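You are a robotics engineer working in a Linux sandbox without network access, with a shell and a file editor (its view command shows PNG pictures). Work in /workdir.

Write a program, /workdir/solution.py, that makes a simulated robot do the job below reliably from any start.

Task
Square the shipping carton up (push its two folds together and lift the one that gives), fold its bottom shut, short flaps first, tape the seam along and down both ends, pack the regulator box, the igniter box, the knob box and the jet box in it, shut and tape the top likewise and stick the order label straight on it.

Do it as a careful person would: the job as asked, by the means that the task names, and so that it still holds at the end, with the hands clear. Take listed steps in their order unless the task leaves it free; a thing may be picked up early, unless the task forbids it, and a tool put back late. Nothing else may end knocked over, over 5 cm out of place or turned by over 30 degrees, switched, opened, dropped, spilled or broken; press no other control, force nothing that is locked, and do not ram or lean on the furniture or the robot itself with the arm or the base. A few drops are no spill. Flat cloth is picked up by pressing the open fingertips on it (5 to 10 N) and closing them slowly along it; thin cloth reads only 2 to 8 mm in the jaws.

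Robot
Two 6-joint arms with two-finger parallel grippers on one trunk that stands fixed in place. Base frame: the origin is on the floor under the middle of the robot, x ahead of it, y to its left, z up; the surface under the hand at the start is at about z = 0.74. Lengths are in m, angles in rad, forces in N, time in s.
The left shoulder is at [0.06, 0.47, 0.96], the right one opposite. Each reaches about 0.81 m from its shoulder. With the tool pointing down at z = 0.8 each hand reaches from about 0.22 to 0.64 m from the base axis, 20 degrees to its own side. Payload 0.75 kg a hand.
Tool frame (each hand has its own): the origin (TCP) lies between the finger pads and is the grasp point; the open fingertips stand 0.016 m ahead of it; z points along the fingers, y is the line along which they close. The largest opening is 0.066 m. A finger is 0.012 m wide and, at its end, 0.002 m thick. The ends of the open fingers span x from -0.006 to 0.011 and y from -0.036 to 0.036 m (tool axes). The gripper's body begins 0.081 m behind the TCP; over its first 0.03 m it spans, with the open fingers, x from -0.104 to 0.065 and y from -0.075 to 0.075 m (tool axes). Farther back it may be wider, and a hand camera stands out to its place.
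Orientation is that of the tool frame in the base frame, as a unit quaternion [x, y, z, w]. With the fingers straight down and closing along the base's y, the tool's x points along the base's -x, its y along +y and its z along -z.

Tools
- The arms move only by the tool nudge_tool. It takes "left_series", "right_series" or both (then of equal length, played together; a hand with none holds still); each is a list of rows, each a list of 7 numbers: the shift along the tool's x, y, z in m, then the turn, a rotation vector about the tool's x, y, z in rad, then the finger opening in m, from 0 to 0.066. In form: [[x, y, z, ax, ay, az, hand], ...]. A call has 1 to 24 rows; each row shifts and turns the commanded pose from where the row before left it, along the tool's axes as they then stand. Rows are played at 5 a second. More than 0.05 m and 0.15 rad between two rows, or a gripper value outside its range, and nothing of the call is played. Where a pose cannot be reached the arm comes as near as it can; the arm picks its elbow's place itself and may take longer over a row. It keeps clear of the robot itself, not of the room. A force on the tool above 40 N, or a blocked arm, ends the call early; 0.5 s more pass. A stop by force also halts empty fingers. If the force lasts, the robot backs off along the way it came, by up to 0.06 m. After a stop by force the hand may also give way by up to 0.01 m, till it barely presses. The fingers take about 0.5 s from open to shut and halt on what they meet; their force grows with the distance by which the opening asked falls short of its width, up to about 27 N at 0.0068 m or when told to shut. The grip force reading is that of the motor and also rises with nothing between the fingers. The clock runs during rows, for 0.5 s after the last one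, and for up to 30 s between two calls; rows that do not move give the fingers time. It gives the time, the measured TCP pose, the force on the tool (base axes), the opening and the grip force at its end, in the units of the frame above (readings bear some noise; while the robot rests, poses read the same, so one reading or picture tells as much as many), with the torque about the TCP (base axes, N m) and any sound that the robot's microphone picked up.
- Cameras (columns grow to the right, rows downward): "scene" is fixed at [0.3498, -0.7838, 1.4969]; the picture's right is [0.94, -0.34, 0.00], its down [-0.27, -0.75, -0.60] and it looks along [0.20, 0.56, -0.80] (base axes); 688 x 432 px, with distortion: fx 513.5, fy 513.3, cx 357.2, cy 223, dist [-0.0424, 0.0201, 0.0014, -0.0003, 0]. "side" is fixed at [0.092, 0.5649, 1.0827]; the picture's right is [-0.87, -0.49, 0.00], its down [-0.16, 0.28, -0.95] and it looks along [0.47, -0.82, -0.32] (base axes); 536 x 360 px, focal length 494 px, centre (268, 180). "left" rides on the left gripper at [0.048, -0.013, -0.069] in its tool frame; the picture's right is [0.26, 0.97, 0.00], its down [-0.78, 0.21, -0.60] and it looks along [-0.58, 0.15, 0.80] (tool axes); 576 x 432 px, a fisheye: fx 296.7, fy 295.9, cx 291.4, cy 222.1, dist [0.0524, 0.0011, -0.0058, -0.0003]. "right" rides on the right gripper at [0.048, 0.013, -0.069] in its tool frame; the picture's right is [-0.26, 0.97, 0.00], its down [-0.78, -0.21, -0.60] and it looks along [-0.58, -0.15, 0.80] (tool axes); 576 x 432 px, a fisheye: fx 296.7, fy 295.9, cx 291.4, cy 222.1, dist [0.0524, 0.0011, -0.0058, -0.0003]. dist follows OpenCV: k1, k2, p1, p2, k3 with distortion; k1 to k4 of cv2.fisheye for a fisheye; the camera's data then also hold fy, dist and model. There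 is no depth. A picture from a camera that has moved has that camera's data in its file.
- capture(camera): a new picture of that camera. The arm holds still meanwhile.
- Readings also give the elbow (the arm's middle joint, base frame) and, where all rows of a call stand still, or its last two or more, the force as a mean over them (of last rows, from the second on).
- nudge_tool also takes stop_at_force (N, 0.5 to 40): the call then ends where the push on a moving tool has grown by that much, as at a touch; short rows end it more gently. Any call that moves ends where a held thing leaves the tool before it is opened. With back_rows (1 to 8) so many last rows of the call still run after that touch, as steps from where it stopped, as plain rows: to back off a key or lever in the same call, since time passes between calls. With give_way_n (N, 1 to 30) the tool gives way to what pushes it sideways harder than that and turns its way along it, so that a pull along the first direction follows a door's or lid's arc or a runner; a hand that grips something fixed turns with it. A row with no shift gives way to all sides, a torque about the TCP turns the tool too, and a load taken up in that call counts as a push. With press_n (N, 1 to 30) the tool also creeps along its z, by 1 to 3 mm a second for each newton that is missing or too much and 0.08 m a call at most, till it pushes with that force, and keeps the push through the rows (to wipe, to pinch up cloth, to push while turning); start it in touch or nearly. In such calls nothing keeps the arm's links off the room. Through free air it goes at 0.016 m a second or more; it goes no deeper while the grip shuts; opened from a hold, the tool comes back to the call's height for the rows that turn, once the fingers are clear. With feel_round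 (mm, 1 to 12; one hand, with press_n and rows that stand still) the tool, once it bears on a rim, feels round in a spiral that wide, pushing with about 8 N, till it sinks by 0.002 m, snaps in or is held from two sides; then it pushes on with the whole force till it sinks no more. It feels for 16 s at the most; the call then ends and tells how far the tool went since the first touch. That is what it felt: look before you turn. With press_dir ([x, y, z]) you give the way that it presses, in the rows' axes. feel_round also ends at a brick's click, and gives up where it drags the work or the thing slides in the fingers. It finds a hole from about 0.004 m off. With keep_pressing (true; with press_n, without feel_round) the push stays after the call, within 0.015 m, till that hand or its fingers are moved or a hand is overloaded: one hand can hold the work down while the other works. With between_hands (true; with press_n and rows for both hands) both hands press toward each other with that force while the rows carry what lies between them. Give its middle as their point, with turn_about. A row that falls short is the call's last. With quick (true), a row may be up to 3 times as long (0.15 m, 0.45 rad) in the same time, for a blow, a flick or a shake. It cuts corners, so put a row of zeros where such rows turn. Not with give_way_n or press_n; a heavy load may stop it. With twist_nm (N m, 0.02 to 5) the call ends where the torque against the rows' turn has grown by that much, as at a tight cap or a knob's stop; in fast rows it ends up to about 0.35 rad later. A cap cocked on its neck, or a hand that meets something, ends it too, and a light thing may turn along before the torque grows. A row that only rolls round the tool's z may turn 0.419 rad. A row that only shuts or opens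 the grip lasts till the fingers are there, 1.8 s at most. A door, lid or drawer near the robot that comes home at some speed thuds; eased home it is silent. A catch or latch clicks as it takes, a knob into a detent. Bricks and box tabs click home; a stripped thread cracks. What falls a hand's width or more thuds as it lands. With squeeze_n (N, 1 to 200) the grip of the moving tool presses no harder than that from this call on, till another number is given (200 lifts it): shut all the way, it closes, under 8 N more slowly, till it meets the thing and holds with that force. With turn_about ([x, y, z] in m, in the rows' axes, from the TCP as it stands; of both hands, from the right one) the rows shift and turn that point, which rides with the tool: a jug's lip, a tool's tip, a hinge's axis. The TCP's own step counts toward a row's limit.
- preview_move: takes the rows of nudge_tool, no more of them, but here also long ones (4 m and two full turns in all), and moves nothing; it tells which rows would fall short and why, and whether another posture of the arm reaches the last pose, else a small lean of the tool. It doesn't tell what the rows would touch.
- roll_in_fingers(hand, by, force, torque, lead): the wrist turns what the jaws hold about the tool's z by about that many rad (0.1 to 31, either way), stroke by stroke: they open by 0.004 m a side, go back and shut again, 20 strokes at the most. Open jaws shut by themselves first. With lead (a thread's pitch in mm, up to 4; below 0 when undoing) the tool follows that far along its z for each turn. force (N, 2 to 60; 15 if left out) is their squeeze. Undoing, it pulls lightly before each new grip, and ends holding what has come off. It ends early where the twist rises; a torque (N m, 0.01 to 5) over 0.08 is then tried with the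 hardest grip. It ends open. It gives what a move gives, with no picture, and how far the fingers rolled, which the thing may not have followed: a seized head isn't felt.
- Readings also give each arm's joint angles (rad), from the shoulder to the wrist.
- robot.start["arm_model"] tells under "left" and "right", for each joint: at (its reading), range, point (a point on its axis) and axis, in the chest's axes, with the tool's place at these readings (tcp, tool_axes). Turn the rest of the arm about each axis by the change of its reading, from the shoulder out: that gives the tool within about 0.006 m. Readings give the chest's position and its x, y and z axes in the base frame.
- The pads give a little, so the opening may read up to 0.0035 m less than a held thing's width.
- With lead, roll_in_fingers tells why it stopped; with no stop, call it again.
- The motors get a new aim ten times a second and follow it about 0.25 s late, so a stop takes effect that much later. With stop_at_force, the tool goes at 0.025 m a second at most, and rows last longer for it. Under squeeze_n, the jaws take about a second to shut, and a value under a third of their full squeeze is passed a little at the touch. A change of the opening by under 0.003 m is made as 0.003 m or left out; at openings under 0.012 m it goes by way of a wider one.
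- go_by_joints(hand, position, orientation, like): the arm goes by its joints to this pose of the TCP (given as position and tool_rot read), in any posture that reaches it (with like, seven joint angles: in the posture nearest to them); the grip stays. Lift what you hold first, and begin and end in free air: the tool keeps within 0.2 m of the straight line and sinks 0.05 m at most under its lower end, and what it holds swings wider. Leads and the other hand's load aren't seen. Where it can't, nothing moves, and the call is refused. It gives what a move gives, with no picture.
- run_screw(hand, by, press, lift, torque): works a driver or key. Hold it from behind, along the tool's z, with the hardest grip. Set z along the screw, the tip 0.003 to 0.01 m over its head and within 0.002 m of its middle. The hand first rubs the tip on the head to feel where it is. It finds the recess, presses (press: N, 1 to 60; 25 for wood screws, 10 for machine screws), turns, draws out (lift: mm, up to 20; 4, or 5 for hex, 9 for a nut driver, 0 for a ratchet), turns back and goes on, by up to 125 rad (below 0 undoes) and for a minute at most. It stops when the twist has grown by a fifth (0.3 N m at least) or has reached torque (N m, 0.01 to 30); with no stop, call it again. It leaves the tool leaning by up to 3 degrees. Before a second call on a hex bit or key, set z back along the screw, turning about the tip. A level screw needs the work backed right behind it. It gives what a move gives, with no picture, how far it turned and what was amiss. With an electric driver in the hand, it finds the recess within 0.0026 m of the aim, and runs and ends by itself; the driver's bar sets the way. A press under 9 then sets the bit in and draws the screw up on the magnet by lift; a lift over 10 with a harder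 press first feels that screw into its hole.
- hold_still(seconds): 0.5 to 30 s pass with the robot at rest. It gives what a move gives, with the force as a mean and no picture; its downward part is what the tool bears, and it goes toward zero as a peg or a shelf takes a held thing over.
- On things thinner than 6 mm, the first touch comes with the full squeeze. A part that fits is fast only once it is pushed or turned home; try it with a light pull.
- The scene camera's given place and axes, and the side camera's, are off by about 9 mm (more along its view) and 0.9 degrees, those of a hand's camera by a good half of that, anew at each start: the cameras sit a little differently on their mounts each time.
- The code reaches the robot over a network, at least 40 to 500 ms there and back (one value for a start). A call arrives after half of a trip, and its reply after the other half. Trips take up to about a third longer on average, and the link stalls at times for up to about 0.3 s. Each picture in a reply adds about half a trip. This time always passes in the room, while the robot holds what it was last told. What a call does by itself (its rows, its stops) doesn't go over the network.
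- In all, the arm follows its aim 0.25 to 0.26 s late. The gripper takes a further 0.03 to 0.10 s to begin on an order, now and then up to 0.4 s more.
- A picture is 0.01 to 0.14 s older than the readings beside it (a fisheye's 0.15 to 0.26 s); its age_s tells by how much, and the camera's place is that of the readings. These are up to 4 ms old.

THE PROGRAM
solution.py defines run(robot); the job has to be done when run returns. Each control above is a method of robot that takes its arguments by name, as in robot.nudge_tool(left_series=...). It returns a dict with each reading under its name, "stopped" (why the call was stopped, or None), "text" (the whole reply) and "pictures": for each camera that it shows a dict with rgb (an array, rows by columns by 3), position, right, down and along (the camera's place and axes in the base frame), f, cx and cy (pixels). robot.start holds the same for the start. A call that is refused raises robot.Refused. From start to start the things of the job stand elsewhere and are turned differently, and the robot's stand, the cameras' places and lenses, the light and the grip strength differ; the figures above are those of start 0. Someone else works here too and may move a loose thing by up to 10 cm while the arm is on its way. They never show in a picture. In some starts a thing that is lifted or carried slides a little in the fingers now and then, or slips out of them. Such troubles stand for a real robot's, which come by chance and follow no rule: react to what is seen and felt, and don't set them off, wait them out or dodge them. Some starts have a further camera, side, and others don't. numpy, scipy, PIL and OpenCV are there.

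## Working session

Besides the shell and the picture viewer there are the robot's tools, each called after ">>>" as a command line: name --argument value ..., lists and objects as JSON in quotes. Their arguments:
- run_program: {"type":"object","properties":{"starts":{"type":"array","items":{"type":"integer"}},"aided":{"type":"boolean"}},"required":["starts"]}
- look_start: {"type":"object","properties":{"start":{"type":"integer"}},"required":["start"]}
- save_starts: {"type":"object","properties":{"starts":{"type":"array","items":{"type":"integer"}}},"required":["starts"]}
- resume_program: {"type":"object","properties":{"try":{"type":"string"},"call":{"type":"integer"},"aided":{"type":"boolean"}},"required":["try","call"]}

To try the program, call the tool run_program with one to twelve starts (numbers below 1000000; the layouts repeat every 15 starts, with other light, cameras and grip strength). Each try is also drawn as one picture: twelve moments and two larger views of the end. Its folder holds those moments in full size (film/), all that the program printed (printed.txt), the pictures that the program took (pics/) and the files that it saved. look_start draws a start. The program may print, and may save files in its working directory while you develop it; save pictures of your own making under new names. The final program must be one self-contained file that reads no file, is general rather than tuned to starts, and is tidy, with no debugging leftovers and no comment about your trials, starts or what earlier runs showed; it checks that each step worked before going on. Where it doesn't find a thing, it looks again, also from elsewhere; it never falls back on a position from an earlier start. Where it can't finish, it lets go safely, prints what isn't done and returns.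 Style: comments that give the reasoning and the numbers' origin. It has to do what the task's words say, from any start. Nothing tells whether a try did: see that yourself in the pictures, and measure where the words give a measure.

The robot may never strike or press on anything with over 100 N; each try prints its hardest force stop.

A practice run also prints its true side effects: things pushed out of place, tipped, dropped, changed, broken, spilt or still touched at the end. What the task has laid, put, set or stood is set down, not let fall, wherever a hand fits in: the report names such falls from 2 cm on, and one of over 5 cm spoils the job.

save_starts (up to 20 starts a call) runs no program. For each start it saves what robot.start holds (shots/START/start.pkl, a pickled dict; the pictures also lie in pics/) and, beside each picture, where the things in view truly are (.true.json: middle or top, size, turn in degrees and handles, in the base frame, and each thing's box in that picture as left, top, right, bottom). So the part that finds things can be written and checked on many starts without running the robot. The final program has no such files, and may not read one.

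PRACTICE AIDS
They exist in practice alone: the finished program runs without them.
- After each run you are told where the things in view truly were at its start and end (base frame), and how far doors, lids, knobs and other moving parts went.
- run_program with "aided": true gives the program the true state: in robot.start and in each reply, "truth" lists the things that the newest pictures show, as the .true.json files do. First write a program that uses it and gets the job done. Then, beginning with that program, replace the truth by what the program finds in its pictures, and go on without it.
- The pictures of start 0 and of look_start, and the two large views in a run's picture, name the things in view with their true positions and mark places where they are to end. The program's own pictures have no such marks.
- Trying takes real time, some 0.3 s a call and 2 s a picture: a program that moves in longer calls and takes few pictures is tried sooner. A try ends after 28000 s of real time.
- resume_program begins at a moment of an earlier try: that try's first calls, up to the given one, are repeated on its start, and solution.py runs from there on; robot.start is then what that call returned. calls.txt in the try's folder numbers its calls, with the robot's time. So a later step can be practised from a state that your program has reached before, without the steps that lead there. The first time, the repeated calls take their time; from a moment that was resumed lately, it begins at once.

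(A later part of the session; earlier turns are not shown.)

```bash
cd /workdir && cat src/d_motion.py src/e_survey.py
```

```text
# ------------------------------------------------------------------ motion

OPEN = 0.066    # the jaws' largest opening
REACH = 0.595   # shoulder to wrist; the arm is straight at 0.606 and weak near it
REST = np.array([-0.1, -0.5, 1.7, 0, 1.3, 0])   # hand drawn in, high, on its own side

# The hand as balls (x, y, z, radius in the tool frame), after the robot's description:
# the fingers' rail, the depth camera on -x, the fisheye on +x, the motor and the wrist.
BODY = np.array([[0, y, -0.098, 0.02] for y in (-0.055, -0.028, 0, 0.028, 0.055)]
                + [[-0.082, 0, -0.112, 0.028], [-0.045, 0, -0.115, 0.02], [0.044, 0, -0.072, 0.024],
                   [0.04, 0, -0.105, 0.022], [0, 0, -0.135, 0.035], [0, 0, -0.17, 0.04]])
FINGER = np.array([[0, 0.001, 0.011, 0.005], [0, 0.002, 0, 0.006], [0, 0.005, -0.015, 0.008],
                   [0, 0.009, -0.035, 0.012], [0, 0.014, -0.06, 0.018]])


def hand_balls(pose, gap, load=()):
    finger = FINGER + [0, gap / 2, 0, 0]
    balls = np.vstack([BODY, finger, finger * [1, -1, 1, 1], *load])
    return np.column_stack([pose[0] + balls[:, :3] @ pose[1].T, balls[:, 3]])


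def clearance(balls, faces):
    """Least distance from any ball to any of the (rectangular) faces."""
    offset = balls[:, None, :3] - faces[:, 0]
    for edge in (faces[:, 1] - faces[:, 0], faces[:, 3] - faces[:, 0]):
        share = np.clip((offset * edge).sum(-1) / ((edge * edge).sum(-1) + 1e-12), 0, 1)
        offset = offset - share[..., None] * edge
    return (np.linalg.norm(offset, axis=-1) - balls[:, 3:]).min()


def spacing(balls, others):
    return (np.linalg.norm(balls[:, None, :3] - others[:, :3], axis=-1) - balls[:, 3:] - others[:, 3]).min()


def body_clearance(balls):
    """Least distance to the robot's base plate and the arms' feet. The robot halts a hand 6 mm short of them."""
    plate = np.hypot(np.maximum(balls[:, 0] - 0.18, 0), np.maximum(balls[:, 2] - 0.835, 0)) - balls[:, 3]
    return min(plate.min(), spacing(balls, np.array([[*level(p, 0.85), 0.11] for p in SHOULDER.values()])))


def friction_band(side, q):
    """Reading less command at which each joint comes to rest, after turning up and after turning down.

    Friction sets the band's width; the shoulder also sags, the more the farther the hand is out."""
    _, wrist, tcp, _ = links(side, q)
    out = np.linalg.norm(level((wrist + tcp) / 2 - SHOULDER[side])) - 0.39
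    middle = np.array([0, 0.2 + 3.2 * out, -0.1, 0, 0.15, 0])
    half = np.array([0.17, 1.0 + 1.4 * out, 0.45, 0.2, 0.25, 0.22])
    return np.radians([middle - half, middle + half])


class Arm:
    """One arm. All poses are true ones: the joints' readings plus the offsets that survey() finds."""

    def __init__(self, side):
        self.side, self.sign = side, 1 if side == "left" else -1
        self.offset, self.mount_error, self.table_tone = np.zeros(6), np.zeros(6), None
        self.grip, self.held, self.load = OPEN, None, ()   # load: the held thing as balls in the tool frame
        self.way = np.zeros(6, int)   # for each joint: 1 if it last turned downward

    def read(self, reply):
        self.q = np.delete(reply[self.side + "_joint angles"], 2)
        self.gap = reply[self.side + "_finger_gap"]
        self.force = np.array(reply[self.side + "_contact_force"])

    @property
    def pose(self):
        return forward(self.side, self.q + self.offset)

    @property
    def aim(self):
        """Where the hand was last meant to be. What it presses on keeps it from there."""
        return forward(self.side, self.aim_q + self.offset)

    def postures(self, poses, start=None):
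        """The ways to pass through all poses without a jump, each as an array of joint readings.
        A plan (without 'start') keeps margins to reach, body and joint ranges for later corrections to use."""
        stretch = max(np.linalg.norm(p - R[:, 2] * HAND - SHOULDER[self.side]) for p, R in poses)
        if stretch > REACH + 0.008 * (start is not None):
            return []
        if start is None and any(p[0] < 0.36 and body_clearance(hand_balls((p, R), OPEN)) < 0.014 for p, R in poses):
            return []
        found = []
        for q in inverse(self.side, poses[0]) if start is None else [start + self.offset]:
            chain = []
            for pose in poses:
                q = advance(self.side, q, pose)
                if q is None:
                    break
                chain.append(q - self.offset)
            else:
                margin = 0.06 * (start is None)
                if np.all((chain > RANGE[:, 0] + margin) & (chain < RANGE[:, 1] - margin)):
                    found.append(np.array(chain))
        return found

    def reaches(self, poses):
        """Whether the arm can follow the poses with its wrist well bent forward. Near straight, it whirls."""
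        return any(chain[:, 4].min() > 0.25 for chain in self.postures(poses))

    def eased(self, pose):
        """The pose, leaned about its fingertips toward the shoulder just as far as the arm's reach requires."""
        tips = offset(pose, back=-0.016)[0]
        axis = unit(np.cross(pose[1][:, 2], tips - SHOULDER[self.side]))
        for lean in np.arange(0, 45, 0.5):
            leaned = tipped(tips, turn(axis, lean) @ pose[1])
            if np.linalg.norm(offset(leaned, back=HAND)[0] - SHOULDER[self.side]) < REACH - 0.012:
                return leaned
        return pose

    def balls(self, q):
        elbow, wrist, tcp, R = links(self.side, q + self.offset)
        forearm = [[*(wrist + (elbow - wrist) * s), 0.04] for s in np.linspace(0, 1, 6)]
        return np.vstack([hand_balls((tcp, R), self.grip, self.load), forearm])

    def rows(self, chain):
        """Rows for nudge_tool that lead along joint postures, with the friction allowed for."""
        rows = []
        for q in chain:
            moved = np.abs(q - self.aim_q) > 0.0015
            self.way = np.where(moved, q < self.aim_q, self.way)
            self.aim_q = np.where(moved, q, self.aim_q)
            p, R = forward(self.side, q - friction_band(self.side, q)[self.way, range(6)])
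            shift, spin = self.sent[1].T @ (p - self.sent[0]), rotvec(self.sent[1].T @ R)
            # A row may go 0.05 m and 0.15 rad at the most; what is left over goes into the next.
            shift *= min(1, 0.049 / (np.linalg.norm(shift) + 1e-12))
            spin *= min(1, 0.148 / (np.linalg.norm(spin) + 1e-12))
            self.sent = self.sent[0] + self.sent[1] @ shift, self.sent[1] @ rot(spin)
            rows.append([*map(float, shift), *map(float, spin), float(self.grip)])
        return rows

    def still(self, count):
        """Rows that leave the hand where it is."""
        return [[0.0] * 6 + [float(self.grip)]] * count

    def restart(self):
        """Take the reading as the command, as the robot does after a stop."""
        self.aim_q, self.sent = self.q.copy(), forward(self.side, self.q)

    def settle(self, before):
        """After a move in free air the joints that moved lie at the edge of their friction band.
        Counting from there makes the next move take out whatever miss is left."""
        band, sent = friction_band(self.side, self.q), nearest(self.side, self.sent, self.q)
        lag = np.clip(self.q - (self.q if sent is None else sent), *band)
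        lag = np.where((self.q - before) * (1 - 2 * self.way) > 0.006, band[self.way, range(6)], lag)
        self.aim_q, self.sent = self.q.copy(), forward(self.side, self.q - lag)


class Stopped(Trouble):
    """The robot ended a move early."""


class Rig:
    """Both arms, and the things that they have to keep clear of."""

    def __init__(self, robot):
        self.robot, self.heard = robot, ""
        self.things, self.packed, self.fixed = {}, {}, ROOM
        self.front = self.edge = None   # where the table ends toward the robot and toward its left
        self.gun_home = None            # where the tape gun was first taken from
        self.strip_whole = False        # whether the last strip of tape was heard to go on in one piece
        self.left, self.right = self.arms = Arm("left"), Arm("right")
        self.truth = {}  #D
        self.call("hold_still", seconds=0.5)
        for arm in self.arms:
            arm.restart()

    def call(self, name, **arguments):
        reply = getattr(self.robot, name)(**arguments)
        self.debug(reply)  #D
        self.heard += " ".join(re.findall(r"heard:.*", reply["text"]))
        if "left_joint angles" in reply:
            for arm in self.arms:
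                arm.read(reply)
        return reply

    def play(self, chains, touching=()):
        """Lead arms along joint postures, together, 24 rows to a call. Arms in 'touching' are meant to press."""
        before = {arm: arm.q.copy() for arm in chains}
        first, stops, count = 0, 0, max(map(len, chains.values())) + 1
        while first < count:
            steps = range(first, min(first + 24, count))
            series = {arm.side + "_series": arm.rows([chains[arm][min(i, len(chains[arm]) - 1)] for i in steps])
                      if arm in chains else arm.still(len(steps)) for arm in self.arms}
            reply = self.call("nudge_tool", **series)
            stop = reply["stopped"] or "out of reach" in reply["text"] and "a pose was out of reach"
            first += len(steps)
            if stop:
                self.report(chains, reply)  #D
                log(*[l[:300] for l in reply["text"].split("\n") if "reach" in l or "stopped" in l], [a.q.round(2) for a in chains])  #D
                for arm in self.arms:
                    arm.restart()
                # The robot also stops when a flap that merely slid between the fingers comes out of them,
                # and when friction in the joints adds to an intended push and the sum reads 40 N.
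                row, stops = re.search(r"row (\d+)", stop), stops + 1
                slid = "left the tool" in stop and not any(arm.held for arm in self.arms)
                pushed = "force" in stop and touching
                for arm in self.arms:
                    if "left the tool" in stop and f"{arm.side} hand" in stop:
                        arm.held, arm.load = None, ()
                if not row or stops > 3 or not (slid or pushed):
                    raise Stopped(stop)
                first = steps[0] + int(row[1]) + (4 if pushed else 0)
        self.report(chains, reply)  #D
        for arm in chains:
            if arm not in touching:
                arm.settle(before[arm])

    def follow(self, paths, touching=()):
        """Lead hands along equally many poses, a row to each; more where a joint would have to turn fast."""
        for _ in range(4):
            paths = {arm: path if arm.held or arm.postures(path, arm.aim_q) else list(map(arm.eased, path))
                     for arm, path in paths.items()}
            chains = {arm: arm.postures(path, arm.aim_q) for arm, path in paths.items()}
            if not all(chains.values()):
                log("NO CHAIN", [(a.side, a.aim_q, p[0][0], p[-1][0]) for a, p in paths.items() if not chains[a]])  #D
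                raise Trouble("a hand cannot follow its path")
            turns = [np.abs(np.diff([arm.aim_q, *chains[arm][0]], axis=0)).max(1) for arm in paths]
            fast = np.max(turns, axis=0) > 0.25
            if not fast.any():
                break
            paths = {arm: [p for a, b, more in zip([arm.aim] + path, path, fast) for p in between(a, b, count=1 + more)]
                     for arm, path in paths.items()}
        self.play({arm: chain[0] for arm, chain in chains.items()}, touching)

    def go(self, goals, step=0.02, touching=(), exact=False):
        """Move hands straight to poses. With 'exact', a miss of over 2 mm is taken out afterwards."""
        count = max(len(between(arm.aim, goal, step)) for arm, goal in goals.items())
        self.follow({arm: between(arm.aim, goal, count=count) for arm, goal in goals.items()}, touching)
        if exact and any(np.linalg.norm(arm.pose[0] - goal[0]) > 0.002 for arm, goal in goals.items()):
            self.go(goals, step, touching)

    def shift(self, moves, **how):
        self.go({arm: (arm.aim[0] + move, arm.aim[1]) for arm, move in moves.items()}, **how)

    def jaws(self, gaps):
        """Open or shut jaws. Three rows last 0.6 s, a little more than their whole stroke takes."""
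        for arm, gap in gaps.items():
            arm.grip = gap
        reply = self.call("nudge_tool", **{arm.side + "_series": arm.still(3) for arm in self.arms})
        log("jaws", [(a.side[0], round(a.gap * 1000, 1)) for a in gaps], reply["stopped"] or "")  #D
        if reply["stopped"]:
            for arm in self.arms:
                arm.restart()

    def grasp(self, arm, thing, thinnest, thickest, load=()):
        """Shut the jaws and check by their opening that the thing is between them."""
        self.jaws({arm: 0})
        if not thinnest <= arm.gap <= thickest:
            raise Trouble(f"the {thing.name} was not gripped")
        arm.held, arm.load = thing, load

    def release(self, arm, gap):
        arm.held, arm.load = None, ()
        self.jaws({arm: min(gap, OPEN)})

    def back_off(self, *arms):
        """After a mishap: lower what is still held until it rests on something, let go, and draw the hands away."""
        for arm in arms:
            with suppress(Trouble):
                while arm.held and TABLE < arm.aim[0][2] > arm.pose[0][2] - 0.012:
                    self.shift({arm: -Z * 0.012}, step=0.004, touching=[arm])
            self.release(arm, arm.gap + 0.02)
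        for arm in arms:
            with suppress(Trouble):
                # Up first: a hand that still presses would drag along what it touches.
                self.go({arm: offset(arm.pose, Z * 0.01)}, 0.01)
                self.go({arm: offset(arm.aim, Z * 0.01, 0.05)}, 0.01)
                out = level(arm.aim[0] - SHOULDER[arm.side])
                self.shift({arm: Z * max(1.03 - arm.aim[0][2], 0) - unit(out) * max(np.linalg.norm(out) - 0.52, 0)})
        self.rest(*arms)

    def faces(self, *skip):
        skip += self.left.held, self.right.held
        return np.concatenate([self.fixed] + [t.solid() for t in self.things.values() if t not in skip])

    def other(self, arm):
        return self.arms[arm is self.left]

    def room(self, arm):
        """A function that gives how far this arm, in a posture, is from the things and the other arm."""
        faces, others = self.faces(), self.other(arm).balls(self.other(arm).q)

        def free(q):
            balls = arm.balls(q)
            return min(clearance(balls, faces), spacing(balls, others), body_clearance(balls))
        return free

    def travel(self, arm, goal):
        """Go to a posture through free air, joint by joint, arching over or round what is in the way."""
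        if spacing(arm.balls(goal), self.other(arm).balls(self.other(arm).q)) < 0.015:
            self.rest(self.other(arm))
< truncated lines 293-323 >
...s, tag in sorted(options, key=lambda option: option[0]):
            if cost >= best[0]:
                break
            for chain in arm.postures(through(poses, 0.03, 0.15)):
                backward, straight = chain[0][4] < 0, np.abs(chain[:, 4]).min() < 0.2
                total = cost + 0.02 * np.abs(chain[0] - arm.q).sum() + 0.5 * backward + straight
                best = min(best, (total, tag, chain[0]), key=lambda b: b[0])
        if best[2] is None:
            raise Trouble(f"the {arm.side} hand cannot reach")
        return best[1:]

    def approach(self, arm, options, gap):
        """Choose among options, go to the first pose with the jaws at 'gap', and return the tag."""
        tag, q = self.choose(arm, options)
        arm.grip = gap
        self.travel(arm, q)
        return tag

    def rest(self, *arms):
        for arm in arms:
            if np.abs(arm.q - REST).max() > 0.1:
                self.travel(arm, REST)

    def look(self, arm):
        """A picture from where the hand is, once the soft joints have come to rest."""
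        self.call("hold_still", seconds=0.5)
        picture = self.call("capture", camera=arm.side)["pictures"][arm.side]
        self.keep(arm, picture)  #D
        return Shot(arm, picture)

    def view(self, arm, eye, target, roll=0):
        """A picture of a target from about 'eye', with the hand rolled about so far from its easy posture."""
        arm.grip = OPEN
        free, options = self.room(arm), []
        # The fingers fill the picture's lower half, so the target is put 13 degrees above the middle.
        own = frame([-0.39, 0.1 * arm.sign, 0.914], Y)
        for back, extra in product((0, 0.04, 0.08, 0.12), (0, 25, -25, 50, -50)):
            place = eye + unit(SHOULDER[arm.side] + Z * 0.2 - eye) * back
            gaze = unit(target - place)
            R = turn(gaze, roll + extra) @ frame(gaze, left_of(place - SHOULDER[arm.side])) @ own.T
            pose = place - R @ [0.048, -0.013 * arm.sign, -0.069], R   # the camera's stated place on the hand
            options += [(back + abs(extra) / 500, q[0]) for q in arm.postures([pose]) if q[0][4] > 0.2]
        for _, q in sorted(options, key=lambda option: option[0]):
            if free(q) > 0.025:
                self.travel(arm, q)
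                return self.look(arm)
        raise Trouble(f"the {arm.side} camera finds no place to look from")

    def debug(self, r):  #D
        self.clock = r.get("clock", getattr(self, "clock", 0))  #D
        self.now = {t["name"].replace("shipping carton ", "").replace("shipping ", ""): t for t in r.get("truth", [])} or getattr(self, "now", {})  #D
        self.truth.update(self.now)  #D
        for l in r["text"].split("\n"):  #D
            if l.startswith("heard"): log("   ", l[:100])  #D
    def report(self, chains, r):  #D
        for a in chains:  #D
            log(round(self.clock), a.side[0], a.pose[0], "miss", ((a.pose[0] - a.aim[0]) * 1000).round(), np.degrees(rotvec(a.pose[1] @ a.aim[1].T)).round(), "F", a.force.round(), "g", round(a.gap * 1000, 1), (r["stopped"] or "")[:90], "SHORT" * ("out of reach" in r["text"]))  #D
    def state(self, tag=""):  #D
        t = self.now; c = t.get("carton")  #D
        s = " ".join(f"{''.join(w[0] for w in k.split())}={v['now']:.0f}" for k, v in sorted(t.items()) if "now" in v and abs(v["now"]) > 1.5 and k != "back wall")  #D
        if c: log("   >>", tag, c["centre"], c["yaw"], c["tilt"], s, *[(t[k]["centre"], t[k]["yaw"], t[k]["tilt"]) for k in t if k == tag])  #D
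    def save(self, name):  #D
        things = {k: (t.pose, t.z, getattr(t, "upright", None)) for k, t in self.things.items()}  #D
        rest = {k: v for k, v in self.__dict__.items() if k not in ("robot", "things", "left", "right", "arms", "packed")}; rest["done"] = list(self.packed)  #D
        pickle.dump((things, rest, [dict(a.__dict__, held=a.held and a.held.name) for a in self.arms]), open(f"state_{name}.pkl", "wb")); log("SAVED", name, "clock", self.clock)  #D
    def resume(self):  #D
        if not RESUME: return 0  #D
        found = [pickle.load(open(f, "rb")) for run in RESUME[0].split() for f in glob.glob(f"/workdir/runs/{run}*/state_{RESUME[1]}.pkl")]  #D
        things, rest, arms = min(found, key=lambda d: abs(d[1]["clock"] - self.clock) + 10 * np.abs(d[2][0]["q"] - self.left.q).sum() + 10 * np.abs(d[2][1]["q"] - self.right.q).sum())  #D
        if abs(rest["clock"] - self.clock) > 4: raise SystemExit(f"wrong call: clock {self.clock} for {rest['clock']}")  #D
        self.__dict__.update(rest)  #D
        for a, d in zip(self.arms, arms): a.__dict__.update(d); a.load = a.load or ()  #D
        self.things = rebuild(things); self.packed = {n: Box(n) for n in BOXES if n not in self.things}  #D
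        for a in self.arms: a.held = self.things.get(a.held) if isinstance(a.held, str) else None  #D
        return RESUME[2] if len(RESUME) > 2 else RESUME[1] + 1  #D
    def keep(self, arm, picture):  #D
        self.count = getattr(self, "count", 0) + 1  #D
        log("shot", self.count, arm.side, arm.q.round(2))  #D
        pickle.dump(dict(side=arm.side, q=arm.q.copy(), pic=picture, truth=self.now, offset=arm.offset, mount=arm.mount_error, tone=arm.table_tone, things={k: (t.pose, t.z, getattr(t, 'upright', None)) for k, t in self.things.items()}), open(f"shot_{self.count:03d}.pkl", "wb"))  #D
def rebuild(things):  #D
    out, fresh = {}, {e[0].name: e[0] for e in wanted()}  #D
    for k, (pose, z, upright) in things.items():  #D
        t = fresh[k] if len(pose) == 3 else Thing("carton", "card", lying, pose, detail=20) if len(pose) == 4 else Carton(upright, pose, 0)  #D
        t.pose, t.z, out[k] = np.array(pose), z, t  #D
    return out  #D


# ------------------------------------------------------- finding the things

# Places of the camera, what it looks at and the hand's roll. They cover the table and
# differ much in the wrist's three angles, whose offsets could not be told apart otherwise.
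VIEWS = {"right": [((0.36, -0.30, 1.18), (0.46, -0.24), -70), ((0.44, -0.50, 1.15), (0.53, -0.55), 0),
                   ((0.50, -0.60, 1.06), (0.47, -0.40), -110), ((0.28, -0.55, 1.04), (0.50, -0.42), 40),
                   ((0.48, -0.34, 1.10), (0.45, -0.26), 110), ((0.36, -0.10, 1.08), (0.45, -0.25), 160),
                   ((0.38, -0.12, 1.08), (0.45, 0.04), 0)],
         "left": [((0.36, 0.20, 1.16), (0.47, 0.13), 40), ((0.50, 0.34, 1.06), (0.46, 0.12), 100),
                  ((0.28, 0.32, 1.04), (0.47, 0.13), -30), ((0.48, 0.20, 1.10), (0.45, 0.10), -110),
                  ((0.34, 0.04, 1.08), (0.45, 0.12), -160), ((0.35, 0.04, 1.10), (0.45, -0.16), 20),
                  ((0.48, 0.12, 1.05), (0.45, -0.10), 70)]}
BOX_ZONE = (0.24, 0.72, -0.2, 0.45)   # x from, to and y from, to: the table's left part, as far as a hand reaches


def wanted():
    """The things of the job, each with the zone to search."""
    label = Thing("label", "paper", label_shape, [0, 0, 0], LABEL_Z, bulk=FEEDER)
    return [(flat_carton(), (0.25, 0.8, -0.6, 0.1)), *[(Box(name), BOX_ZONE) for name in BOXES],
            (label, (0.42, 0.78, -0.08, 0.42)), (Gun(), (0.3, 0.8, -0.85, -0.3))]


def convincing(fit):
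    """Labels on the boxes and shadows spoil up to a third of a true outline."""
    return fit[0] > 0.6 and fit[1] > 25


def survey(rig):
    """Look over the table with both hands, find the things and calibrate the arms on them.
    While anything is missing, the round is repeated from other places."""
    shots, missing = [], wanted()
    rig.rest(rig.left)
    for shift in (np.zeros(3), np.array([0.04, 0.06, 0.04]), np.array([0, -0.08, 0.04])):
        for arm in (rig.right, rig.left):
            for eye, target, roll in VIEWS[arm.side]:
                shot = rig.view(arm, eye + shift, level(target + shift[:2], TABLE), roll)
                known = list(rig.things.values())
                if known and align(shot, known):
                    shots.append(shot)
                    calibrate(shots, known, 0.01)
                for entry in list(missing):
                    if convincing(find([shot], *entry)):
                        rig.things[entry[0].name] = entry[0]
                        missing.remove(entry)
                if rig.things and not known:
                    shots.append(shot)
            rig.rest(arm)
        if not rig.things:
            continue
        for thing in rig.things.values():   # A first sighting may have shown only part of it.
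            locate(shots, thing)
        for slack in (0.01, 0.003, 0.001):
            calibrate(shots, list(rig.things.values()), slack)
        for shot in shots:
            shot.slack[:] = 0
        tally = calibrate(shots, list(rig.things.values()), 0)
        log("survey", [np.degrees(a.offset).round(1) for a in rig.arms], (tally[..., 0].sum(1) / np.maximum(tally[..., 1].sum(1), 1)).round(1), tally.sum(0).tolist())  #D
        # What fits badly in most shots was mistaken, or has been moved meanwhile.
        for thing, (fits, shown) in zip(list(rig.things.values()), tally.sum(0)):
            if fits < 0.5 * shown:
                missing += [entry for entry in wanted() if entry[0].name == rig.things.pop(thing.name, thing).name]
        for entry in list(missing):
            if convincing(find(shots[-14:], *entry)):
                rig.things[entry[0].name] = entry[0]
                missing.remove(entry)
        if not missing:
            rig.front, rig.edge = table_edges(shots)
            log('edges', rig.front, rig.edge)  #D
            # Racks on the neighbouring bench stand 0.124 high, from 0.07 beyond the edge.
            racks = cuboid((0.3, rig.edge + 0.07, TABLE), (0.7, rig.edge + 0.3, TABLE + 0.124))
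            rig.fixed = np.array([ROOM[0], find_board(shots), *racks])
            return
    raise Trouble("not found: " + ", ".join(entry[0].name for entry in missing))


def poll(shots, colour, points):
    """For each point: in what share of the shots that show it, it has a colour."""
    pixels = [shot.pixels(points) for shot in shots]
    return (sum(sample(shot.colour(colour), p) for shot, p in zip(shots, pixels))
            / (sum(sample(shot.lit, p) for shot, p in zip(shots, pixels)) + 0.1))


def table_edges(shots):
    """Where the table's colour ends toward the robot and toward the neighbouring bench."""
    def end(points):
        return points[0, np.cumsum(np.percentile(poll(shots, "table", points), 80, axis=0) - 0.4).argmax()]
    return (end(grid(np.arange(0.34, 0.18, -0.004), np.arange(-0.5, 0.22, 0.01), TABLE).swapaxes(0, 1))[0],
            end(grid(np.arange(0.32, 0.7, 0.01), np.arange(0.2, 0.55, 0.004), TABLE))[1])


def find_board(shots):
    """The instruction board's foot is the line on the table with paper behind it and none before it."""
    places = np.array(list(product(np.arange(0.62, 0.86, 0.008), np.arange(-0.4, -0.1, 0.02), range(-24, 25, 3))))
    ahead = np.array([heading(course) for course in places[:, 2]])[:, None] * 0.008
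    foot = np.array([np.linspace(*board(*place)[:2], 15) for place in places])
    contrast = (poll(shots, "paper", foot + ahead) - poll(shots, "paper", foot - ahead)).mean(1)
    log("board", places[contrast.argmax()], contrast.max())  #D
    return board(*places[contrast.argmax()]) if contrast.max() > 0.3 else ROOM[1]


def merit(fit):
    """By how many the outline's points that fit outnumber the others; 0 if that does not convince."""
    return fit[1] * (2 - 1 / fit[0]) if convincing(fit) else 0


def locate(shots, thing):
    """Bring a thing's pose up to date; it may have been moved by 10 cm. Returns the merit of the fit."""
    start = thing.pose.copy()
    best = refine(shots, thing, (12, 8, 4, 3)), thing.pose.copy()
    if best[0][0] < 0.8:   # The zone is those 10 cm and the five steps that seek() goes.
        thing.pose = start.copy()
        x, y = start[:2] + thing.faces().mean((0, 1))[:2] - thing.centre[:2]
        fit = find(shots, thing, (x - 0.16, x + 0.16, y - 0.16, y + 0.16))
        best = max(best, (fit, thing.pose), key=lambda b: b[0][0] * b[0][1])
    thing.pose = best[1] if convincing(best[0]) else start
    log("   locate", thing.name, np.round(best[0], 2), thing.pose, "moved", (thing.pose - start)[:3] * [1000, 1000, 1])  #D
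    return merit(best[0])


def confirm(rig, arm, thing):
    """A last look from just above a thing, before it is touched. It takes out what the arm's calibration leaves.
    From this near, glare may hide two thirds of an outline; the rest does if the thing has not moved."""
    planned, shots = thing.pose.copy(), [rig.look(arm)]
    limit = 0.02 if locate(shots, thing) else 0.006 * (np.array(refine(shots, thing)) > (0.25, 12)).all()
    if np.linalg.norm(thing.pose[:2] - planned[:2]) >= limit:
        raise Trouble(f"the {thing.name} is not where it was")
    thing.pose[2] = planned[2] + wrap(thing.pose[2] - planned[2], getattr(thing, "symmetry", 360))


def sight(rig, arm, thing):
    """Look at a thing from above, and from other sides if it is not seen from there."""
    middle, shots = thing.faces().mean((0, 1)), []
    toward = unit(level(SHOULDER[arm.side] - middle))
    views = (0.07, 0, 0.3, 0), (0.05, 0.1, 0.36, 90), (0.1, -0.12, 0.34, -90), (0, 0, 0.4, 170)
    for back, aside, height, roll in views:
        shots.append(rig.view(arm, middle + toward * back + left_of(toward) * aside + Z * height, middle, roll))
        if locate(shots[-1:], thing) or len(shots) > 1 and locate(shots, thing):
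            return shots[-1]
    raise Trouble(f"the {thing.name} is not to be seen")


def refit_long_flaps(shots, carton):
    """A long flap may have been bent farther than a fit can follow, so other angles are tried for each."""
    for index in (4, 6):
        options = [carton] + [carton.altered(index, angle) for angle in range(-60, 61, 15)]
        merits = [merit(refine(shots, option, (6, 3))) * (1.1 if option is carton else 1) for option in options]
        carton = options[np.argmax(merits)]
    return carton


def examine(rig, *guesses):
    """Look at the opened carton from both sides, and again from elsewhere if need be.
    Of some guesses at its state, the one that fits best is taken as the carton. Returns it and the shots."""
    middle = guesses[0].faces().mean((0, 1))
    for back, aside, height in ((0.1, 0.24, 0.27), (0.16, 0.2, 0.33), (0.02, 0.28, 0.3)):
        shots = [rig.view(arm, middle + [-back, aside * arm.sign, height], middle) for arm in rig.arms]
        scores = [locate(shots, guess) for guess in guesses]
        log("   scores", np.round(scores))  #D
        if max(scores):
            carton = guesses[np.argmax(scores)]
            rig.things["carton"] = refit_long_flaps(shots, carton) if isinstance(carton, Carton) else carton
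            log("   flaps", rig.things["carton"].pose[3:].round())  #D
            rig.state("truth")  #D
            return rig.things["carton"], shots
    raise Trouble("the carton is not to be made out")
```

```bash
cd /workdir && cat src/a_head.py src/c_models.py; sed -n 288,325p src/d_motion.py; grep -n "SAVED" /tmp/l48.txt
```

```text
"""Erect a shipping carton, tape its bottom, pack four boxes, tape its top and label it.

The hand cameras first find the things, and the arms are calibrated on those same pictures.
JOB, at the end of the file, then lists the steps, each with a look that checks it.

Lengths are in m. Angles are in degrees wherever a helper such as heading() or
turn() takes them; joint angles and rotation vectors are in rad.
"""
import copy
import re
from contextlib import suppress
from functools import partial
from itertools import product

import cv2
import numpy as np
from scipy.spatial.transform import Rotation
import pickle, glob, time, os, sys  #D
np.set_printoptions(precision=3, suppress=True, linewidth=200)  #D
LOG = []  #D
def log(*a):  #D
    if not LOG: LOG.append(open('log.txt', 'w'))  #D
    print(*a, file=LOG[0], flush=True)  #D

X, Y, Z = np.eye(3)
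TABLE = 0.74   # height of the work surface, from the robot's description


class Trouble(Exception):
    """A step cannot be done or did not work."""


# ---------------------------------------------------------------- geometry

def unit(v):
    return np.asarray(v, float) / np.linalg.norm(v)


def cos(deg):
    return np.cos(np.radians(deg))


def sin(deg):
    return np.sin(np.radians(deg))


def heading(deg):
    return np.array([cos(deg), sin(deg), 0.0])


def bearing(v):
    return np.degrees(np.arctan2(v[1], v[0]))


def wrap(deg, period=360):
    return (deg + period / 2) % period - period / 2


def level(p, z=0.0):
    return np.array([p[0], p[1], z])


def left_of(v):
    return np.array([-v[1], v[0], 0.0])


def rot(w):
    return cv2.Rodrigues(np.asarray(w, float))[0]


def turn(axis, deg):
    return rot(axis * np.radians(deg))


def rotvec(R):
    return Rotation.from_matrix(R).as_rotvec()


def frame(along, closing, bulge=np.zeros(3)):
    """Tool axes with the fingers pointing 'along' and shutting along 'closing'.
    With 'bulge', the hand's bulky side (the depth camera, on its -x) is turned that way."""
    z = unit(along)
    y = unit(closing - z * (closing @ z))
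    if np.cross(y, z) @ bulge > 0:
        y = -y
    return np.column_stack([np.cross(y, z), y, z])


def tipped(point, R, gap=0.0, side=np.zeros(3)):
    """Tool pose that puts the fingertips (16 mm ahead of the TCP) at a point.
    With open jaws and a 'side', it is the tip of the finger on that side."""
    return point - R @ [0, np.sign(R[:, 1] @ side) * gap / 2, 0.016], R


def offset(pose, shift=0.0, back=0.0):
    """A pose shifted, and drawn back along the fingers."""
    return pose[0] + shift - pose[1][:, 2] * back, pose[1]


def between(a, b, step=0.02, twist=0.09, count=None):
    """Evenly spaced poses after pose a, up to pose b."""
    w = rotvec(a[1].T @ b[1])
    count = count or int(max(1, np.ceil(np.linalg.norm(b[0] - a[0]) / step), np.ceil(np.linalg.norm(w) / twist)))
    return [(a[0] + (b[0] - a[0]) * s, a[1] @ rot(w * s)) for s in np.arange(1, count + 1) / count]


def through(poses, step=0.02, twist=0.09):
    return [poses[0]] + [p for a, b in zip(poses, poses[1:]) for p in between(a, b, step, twist)]


def cuboid(low, high):
    """The six faces of a box, as corners (6, 4, 3)."""
    corners = np.array([[(low, high)[i >> k & 1][k] for k in range(3)] for i in range(8)], float)
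    return corners[[[0, 1, 3, 2], [4, 5, 7, 6], [0, 1, 5, 4], [2, 3, 7, 6], [0, 2, 6, 4], [1, 3, 7, 5]]]


# -------------------------------------------------------------- kinematics
# Link lengths, the upper arm's bend and the joint ranges are those of
# robot.start["arm_model"]. The third of the seven joint readings never moves
# and is left out; the left arm mirrors the right one.

UPPER, FORE, HAND, BEND = 0.3058, 0.3000, 0.1997, 0.196
SHOULDER = {"left": np.array([0.06, 0.47, 0.96]), "right": np.array([0.06, -0.47, 0.96])}
MIRROR = {"left": np.array([-1, 1, 1, -1, 1, -1.0]), "right": np.ones(6)}
RANGE = np.array([[-3.054, 3.054], [-1.815, 1.222], [0.035, 3.106], [-3.054, 3.054], [-1.833, 2.199], [-3.054, 3.054]])
FLANGE = np.column_stack([-Z, Y, X])


def links(side, q):
    """Elbow, wrist, TCP and tool axes at joint angles q."""
    q = q * MIRROR[side]
    R = rot(Z * q[0])
    elbow = SHOULDER[side] + R @ rot(Y * (q[1] + BEND))[:, 2] * UPPER
    R = R @ rot(Y * (q[1] + q[2] - np.pi / 2))
    wrist = elbow + R[:, 0] * FORE
    R = R @ rot(X * q[3]) @ rot(Y * q[4]) @ rot(X * q[5])
    return elbow, wrist, wrist + R[:, 0] * HAND, R @ FLANGE


def forward(side, q):
    return links(side, q)[2:]


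def inverse(side, pose):
    """The elbow-up postures that reach a pose: none, or one for each way the wrist can bend."""
    w = pose[0] - pose[1][:, 2] * HAND - SHOULDER[side]
    d = np.linalg.norm(w)
    if not 0.1 < d < UPPER + FORE - 0.001:
        return []
    q1 = np.arctan2(w[1], w[0])
    q2 = np.arccos(w[2] / d) - np.arccos((UPPER**2 + d * d - FORE**2) / (2 * UPPER * d)) - BEND
    q3 = np.pi + BEND - np.arccos((UPPER**2 + FORE**2 - d * d) / (2 * UPPER * FORE))
    M = (rot(Z * q1) @ rot(Y * (q2 + q3 - np.pi / 2))).T @ pose[1] @ FLANGE.T
    found = [np.array([q1, q2, q3, np.arctan2(s * M[1, 0], -s * M[2, 0]), s * np.arccos(np.clip(M[0, 0], -1, 1)),
                       np.arctan2(s * M[0, 1], s * M[0, 2])]) * MIRROR[side] for s in (1, -1)]
    return [q for q in found if np.all((q > RANGE[:, 0]) & (q < RANGE[:, 1]))]


def nearest(side, pose, q):
    return min(inverse(side, pose), key=lambda k: np.abs(k - q).sum(), default=None)


def advance(side, q, pose, splits=4):
    """The posture in which the hand arrives at a pose by the straight way from posture q.
    None if a joint would have to jump: if halving the way does not bring its step under 0.5 rad."""
    end = nearest(side, pose, q)
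    if end is None or np.abs(end - q).max() < 0.5:
        return end
    if splits:
        q = advance(side, q, between(forward(side, q), pose, count=2)[0], splits - 1)
        return None if q is None else advance(side, q, pose, splits - 1)
    return None

# ------------------------------------------------------- the things' shapes
# Half sizes of the carton: 0.24 x 0.17 inside, of 3.5 mm card. The long flaps hinge
# one thickness further out than the short ones, so that they close over them.

HALF_LONG, HALF_SHORT, CARD, FLAP = 0.12, 0.085, 0.0035, 0.085
HINGE_LONG, HINGE_SHORT = 0.0505, 0.047   # from the middle of the walls


def sleeve(angle, lower, upper):
    """Faces of the carton's tube, whose short walls stand at 'angle' to the long ones.

    x runs along the long walls and z along the tube; the origin is its middle. 'lower' and 'upper'
    give how far the flaps at each end are folded inward, for the walls at -y, +x, +y and -x."""
    w = heading(angle) * HALF_SHORT
    corners = [X * HALF_LONG * i + w * j for i, j in ((-1, -1), (1, -1), (1, 1), (-1, 1))]
    faces = []
    for k in range(4):
        a, b = corners[k], corners[(k + 1) % 4]
        along, hinge = unit(b - a), (HINGE_LONG, HINGE_SHORT)[k % 2]
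        out = -left_of(along)
        for skin in (0, CARD):
            faces.append([p + out * skin + Z * hinge * s for p, s in ((a, -1), (b, -1), (b, 1), (a, 1))])
            for s, fold in ((-1, lower[k]), (1, upper[k])):
                root = out * skin * cos(fold) + Z * s * (hinge + skin * sin(fold))
                tip = root + (Z * s * cos(fold) - out * sin(fold)) * FLAP
                c, d = a + along * 0.002, b - along * 0.002
                faces.append([c + root, d + root, d + tip, c + tip])
    return np.array(faces)


def lying(angle):
    """The tube on a long wall; the origin lies under the middle of that wall."""
    faces = sleeve(angle, [0] * 4, [0] * 4) + heading(angle) * HALF_SHORT + Y * CARD
    return faces[..., [0, 2, 1]]


def lying_tube(place, angle):
    return Thing("carton", "card", lying, [*place[:3], angle], detail=20)


def flat_carton(pose=(0, 0, -90)):
    """The carton as it comes: the folded tube gapes by 2 degrees. Its heading points to the right."""
    faces = lying(2)
    return Thing("carton", "card", lambda: faces, pose, detail=24)


class Carton(Thing):
    """The squared carton: upright on its shut bottom, or bottom up on the edges of its top flaps.
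    After place and heading, its pose holds the walls' angle and the folds of the four upper flaps.

    t runs along the seam toward the robot's left, v across it, away from the robot."""

    def __init__(self, upright, place, course, angle=90, flaps=(0, 0, 0, 0)):
        self.upright = upright
        super().__init__("carton", "card", self.sides, [*place[:2], course, angle, *flaps],
                         TABLE + HINGE_LONG + (0.002 if upright else FLAP), detail=20)

    def sides(self, angle, *upper):
        return sleeve(angle, [90 * self.upright] * 4, upper)

    def solid(self):
        """Splayed flaps are measured to 12 degrees only, and a touch from above tips the empty carton over."""
        folds = self.pose[[4, 6]]
        wider = self.altered([4, 6], np.where(folds < -8, np.minimum(folds - 6, -32), folds))
        return np.concatenate([self.faces(), wider.faces()])

    @property
    def t(self):
        return heading(self.pose[2])

    @property
    def v(self):
        return -left_of(self.t)

    def at(self, along=0.0, across=0.0, up=0.0):
        """A point measured from the middle of the shut upper face."""
        return (self.centre + self.t * along - heading(self.pose[2] + self.pose[3]) * across
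                + Z * (HINGE_LONG + 0.0025 + up))


# The goods: the colour of each box, and its length, width and height as it stands with its label up.
BOXES = {"regulator box": ("blue", (0.090, 0.055, 0.038)), "igniter box": ("red", (0.085, 0.045, 0.030)),
         "knob box": ("green", (0.052, 0.052, 0.038)), "jet box": ("yellow", (0.050, 0.040, 0.026))}


class Box(Thing):
    """One of the boxes to pack. Its heading is that of its longer side; 'up' tells which of its measures is upright."""

    def __init__(self, name, up=2):
        colour, measures = BOXES[name]
        self.size = (*np.delete(measures, up), measures[up])
        self.symmetry = 90 if self.size[0] == self.size[1] else 180
        super().__init__(name, colour, self.sides, [0, 0, 0], swing=self.symmetry / 2)

    def sides(self):
        return cuboid(np.multiply(self.size, (-0.5, -0.5, 0)), np.multiply(self.size, (0.5, 0.5, 1)))


LABEL_HALF, LABEL_Z = np.array([0.057, 0.038]), TABLE + 0.075   # a 4.5 x 3 inch label, at the feeder's height


def label_shape():
    return np.array([[[i * LABEL_HALF[0], j * LABEL_HALF[1], 0] for i, j in ((-1, -1), (1, -1), (1, 1), (-1, 1))]])


# The label lies on a black feeder and sticks out of its front by 24 mm.
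FEEDER = cuboid((-0.033, -0.06, TABLE - LABEL_Z), (0.085, 0.06, 0))

HUB = np.array([0.035, 0.011, 0])         # the middle of the tape gun's roll, which is 54 mm in radius
ROLLER = np.array([0.1415, -0.0505, 0])   # its pressing roller, 12 mm in radius


# How the gun can lie. For each roll about its length: how steeply it rises to the head, and how high its middle is.
GUN_RESTS = {0: (0, 0.029), 180: (3.7, 0.027), -90: (22, 0.05), 90: (7, 0.045)}


class Gun(Thing):
    """The tape gun; x runs from the handle to the head and z along the roll's hub. Only its red parts are fitted:
    the handle and the hub's upper face, of which the steel frame leaves only a crescent if the gun lies hub down."""

    def __init__(self, roll=0, swing=90):
        (rise, height), hub = GUN_RESTS[roll], HUB + Z * 0.025 * cos(roll)
        self.roll, self.lie = roll, turn(Y, -rise) @ turn(X, roll)
        red = list(cuboid((-0.152, -0.026, -0.015), (-0.048 if roll == 180 else -0.028, -0.006, 0.014)))
        for first in {0: range(0, 360, 45), 180: (22, 67, 112)}.get(roll, ()):
            red.append([hub + Y * 0.015] + [hub + heading(first + 22.5 * k) * 0.038 for k in range(3)])
        red = np.array(red) @ self.lie.T
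        bulk = np.concatenate([cuboid((-0.019, -0.043, -0.029), (0.089, 0.065, 0.029)),
                               cuboid((0.08, -0.063, -0.029), (0.154, -0.01, 0.029))]) @ self.lie.T
        super().__init__("tape gun", "red", lambda: red, [0, 0, 15], TABLE + height, swing=swing, bulk=bulk,
                         heart=red[:6].mean((0, 1)) if roll else hub)

    def handle(self, x):
        """Where the fingers take the handle from above, with their tips clear of the table."""
        return level(self.centre + self.axes @ self.lie @ [x, -0.016, 0], TABLE + 0.022)


def board(x, y, course):
    """The instruction board, an A3 sheet that leans back by 30 degrees, from the middle of its foot."""
    foot, half = np.array([x, y, TABLE]), heading(course + 90) * 0.21
    up = (heading(course) * sin(30) + Z * cos(30)) * 0.297
    return np.array([foot - half, foot + half, foot + half + up, foot - half + up])


# What the arms keep clear of before anything is seen: the table top, and all that lies beyond the space
# that the flat carton needs. Once survey() sees the instruction board, that is the limit instead.
ROOM = np.array([[[0.2, -1, TABLE], [1, -1, TABLE], [1, 1, TABLE], [0.2, 1, TABLE]], board(0.64, -0.25, 0)])



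    def travel(self, arm, goal):
        """Go to a posture through free air, joint by joint, arching over or round what is in the way."""
        if spacing(arm.balls(goal), self.other(arm).balls(self.other(arm).q)) < 0.015:
            self.rest(self.other(arm))
        start, free = arm.aim_q, self.room(arm)
        s, straightest = np.linspace(0, 1, 25), min(0.4, start[2], goal[2]) - 0.001
        # 3 cm of room cover the calibration's error and the lag; near its ends the way may have as little as they do.
        need = np.minimum(0.03, np.minimum(free(start) + 0.2 * s, free(goal) + 0.2 * (1 - s)) - 0.004)
        best = -np.inf, None
        for arch in sorted(product((0, -0.3), np.arange(0, -0.9, -0.1), (0, 0.3, -0.3)), key=np.linalg.norm):
            def path(s, arch=arch):
                return start + np.outer(s, goal - start) + np.outer(np.sin(np.pi * s), [*arch, 0, 0, 0])
            margin = min(min(free(q) - n, q[2] - straightest, 3 - q[2]) for q, n in zip(path(s), need))
            best = max(best, (margin, path), key=lambda b: b[0])
            if margin >= 0:
                break
        log("travel", arm.side, goal.round(1), np.round(arch, 1), round(best[0], 3))  #D
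        if best[0] < -0.025:
            raise Trouble(f"no free way for the {arm.side} arm")
        fine = best[1](np.linspace(0, 1, 121))
        poses = [forward(arm.side, q) for q in fine]
        # The way is cut into rows that keep well within a row's limits.
        cost = np.cumsum([0] + [max(np.linalg.norm(b[0] - a[0]) / 0.035, np.linalg.norm(rotvec(a[1].T @ b[1])) / 0.13,
                                    np.abs(k - q).max() / 0.15)
                                for a, b, q, k in zip(poses, poses[1:], fine, fine[1:])])
        marks = np.linspace(0, cost[-1], int(cost[-1]) + 3)[1:]
        self.play({arm: best[1](np.interp(marks, cost + np.arange(121) * 1e-9, np.linspace(0, 1, 121)))})
        if np.abs(arm.q - goal).max() > 0.3:
            raise Trouble(f"the {arm.side} arm ended in another posture")

    def choose(self, arm, options):
        """Of options (cost, poses, tag), take the cheapest that the arm can follow.
        Returns its tag and the posture to begin in. A wrist that is straight or bent backward counts extra."""
        best = np.inf, None, None
        for cost, poses, tag in sorted(options, key=lambda option: option[0]):
            if cost >= best[0]:
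                break
62:SAVED 0 111_start48 call 47
169:SAVED 1 111_start48 call 115
239:SAVED 2 111_start48 call 152
267:SAVED 3 111_start48 call 168
291:SAVED 4 111_start48 call 182
378:SAVED 5 111_start48 call 215
418:SAVED gun 111_start48 call 243
469:SAVED gun 111_start48 call 285
683:SAVED gun 111_start48 call 412
787:SAVED 6 111_start48 call 468
```

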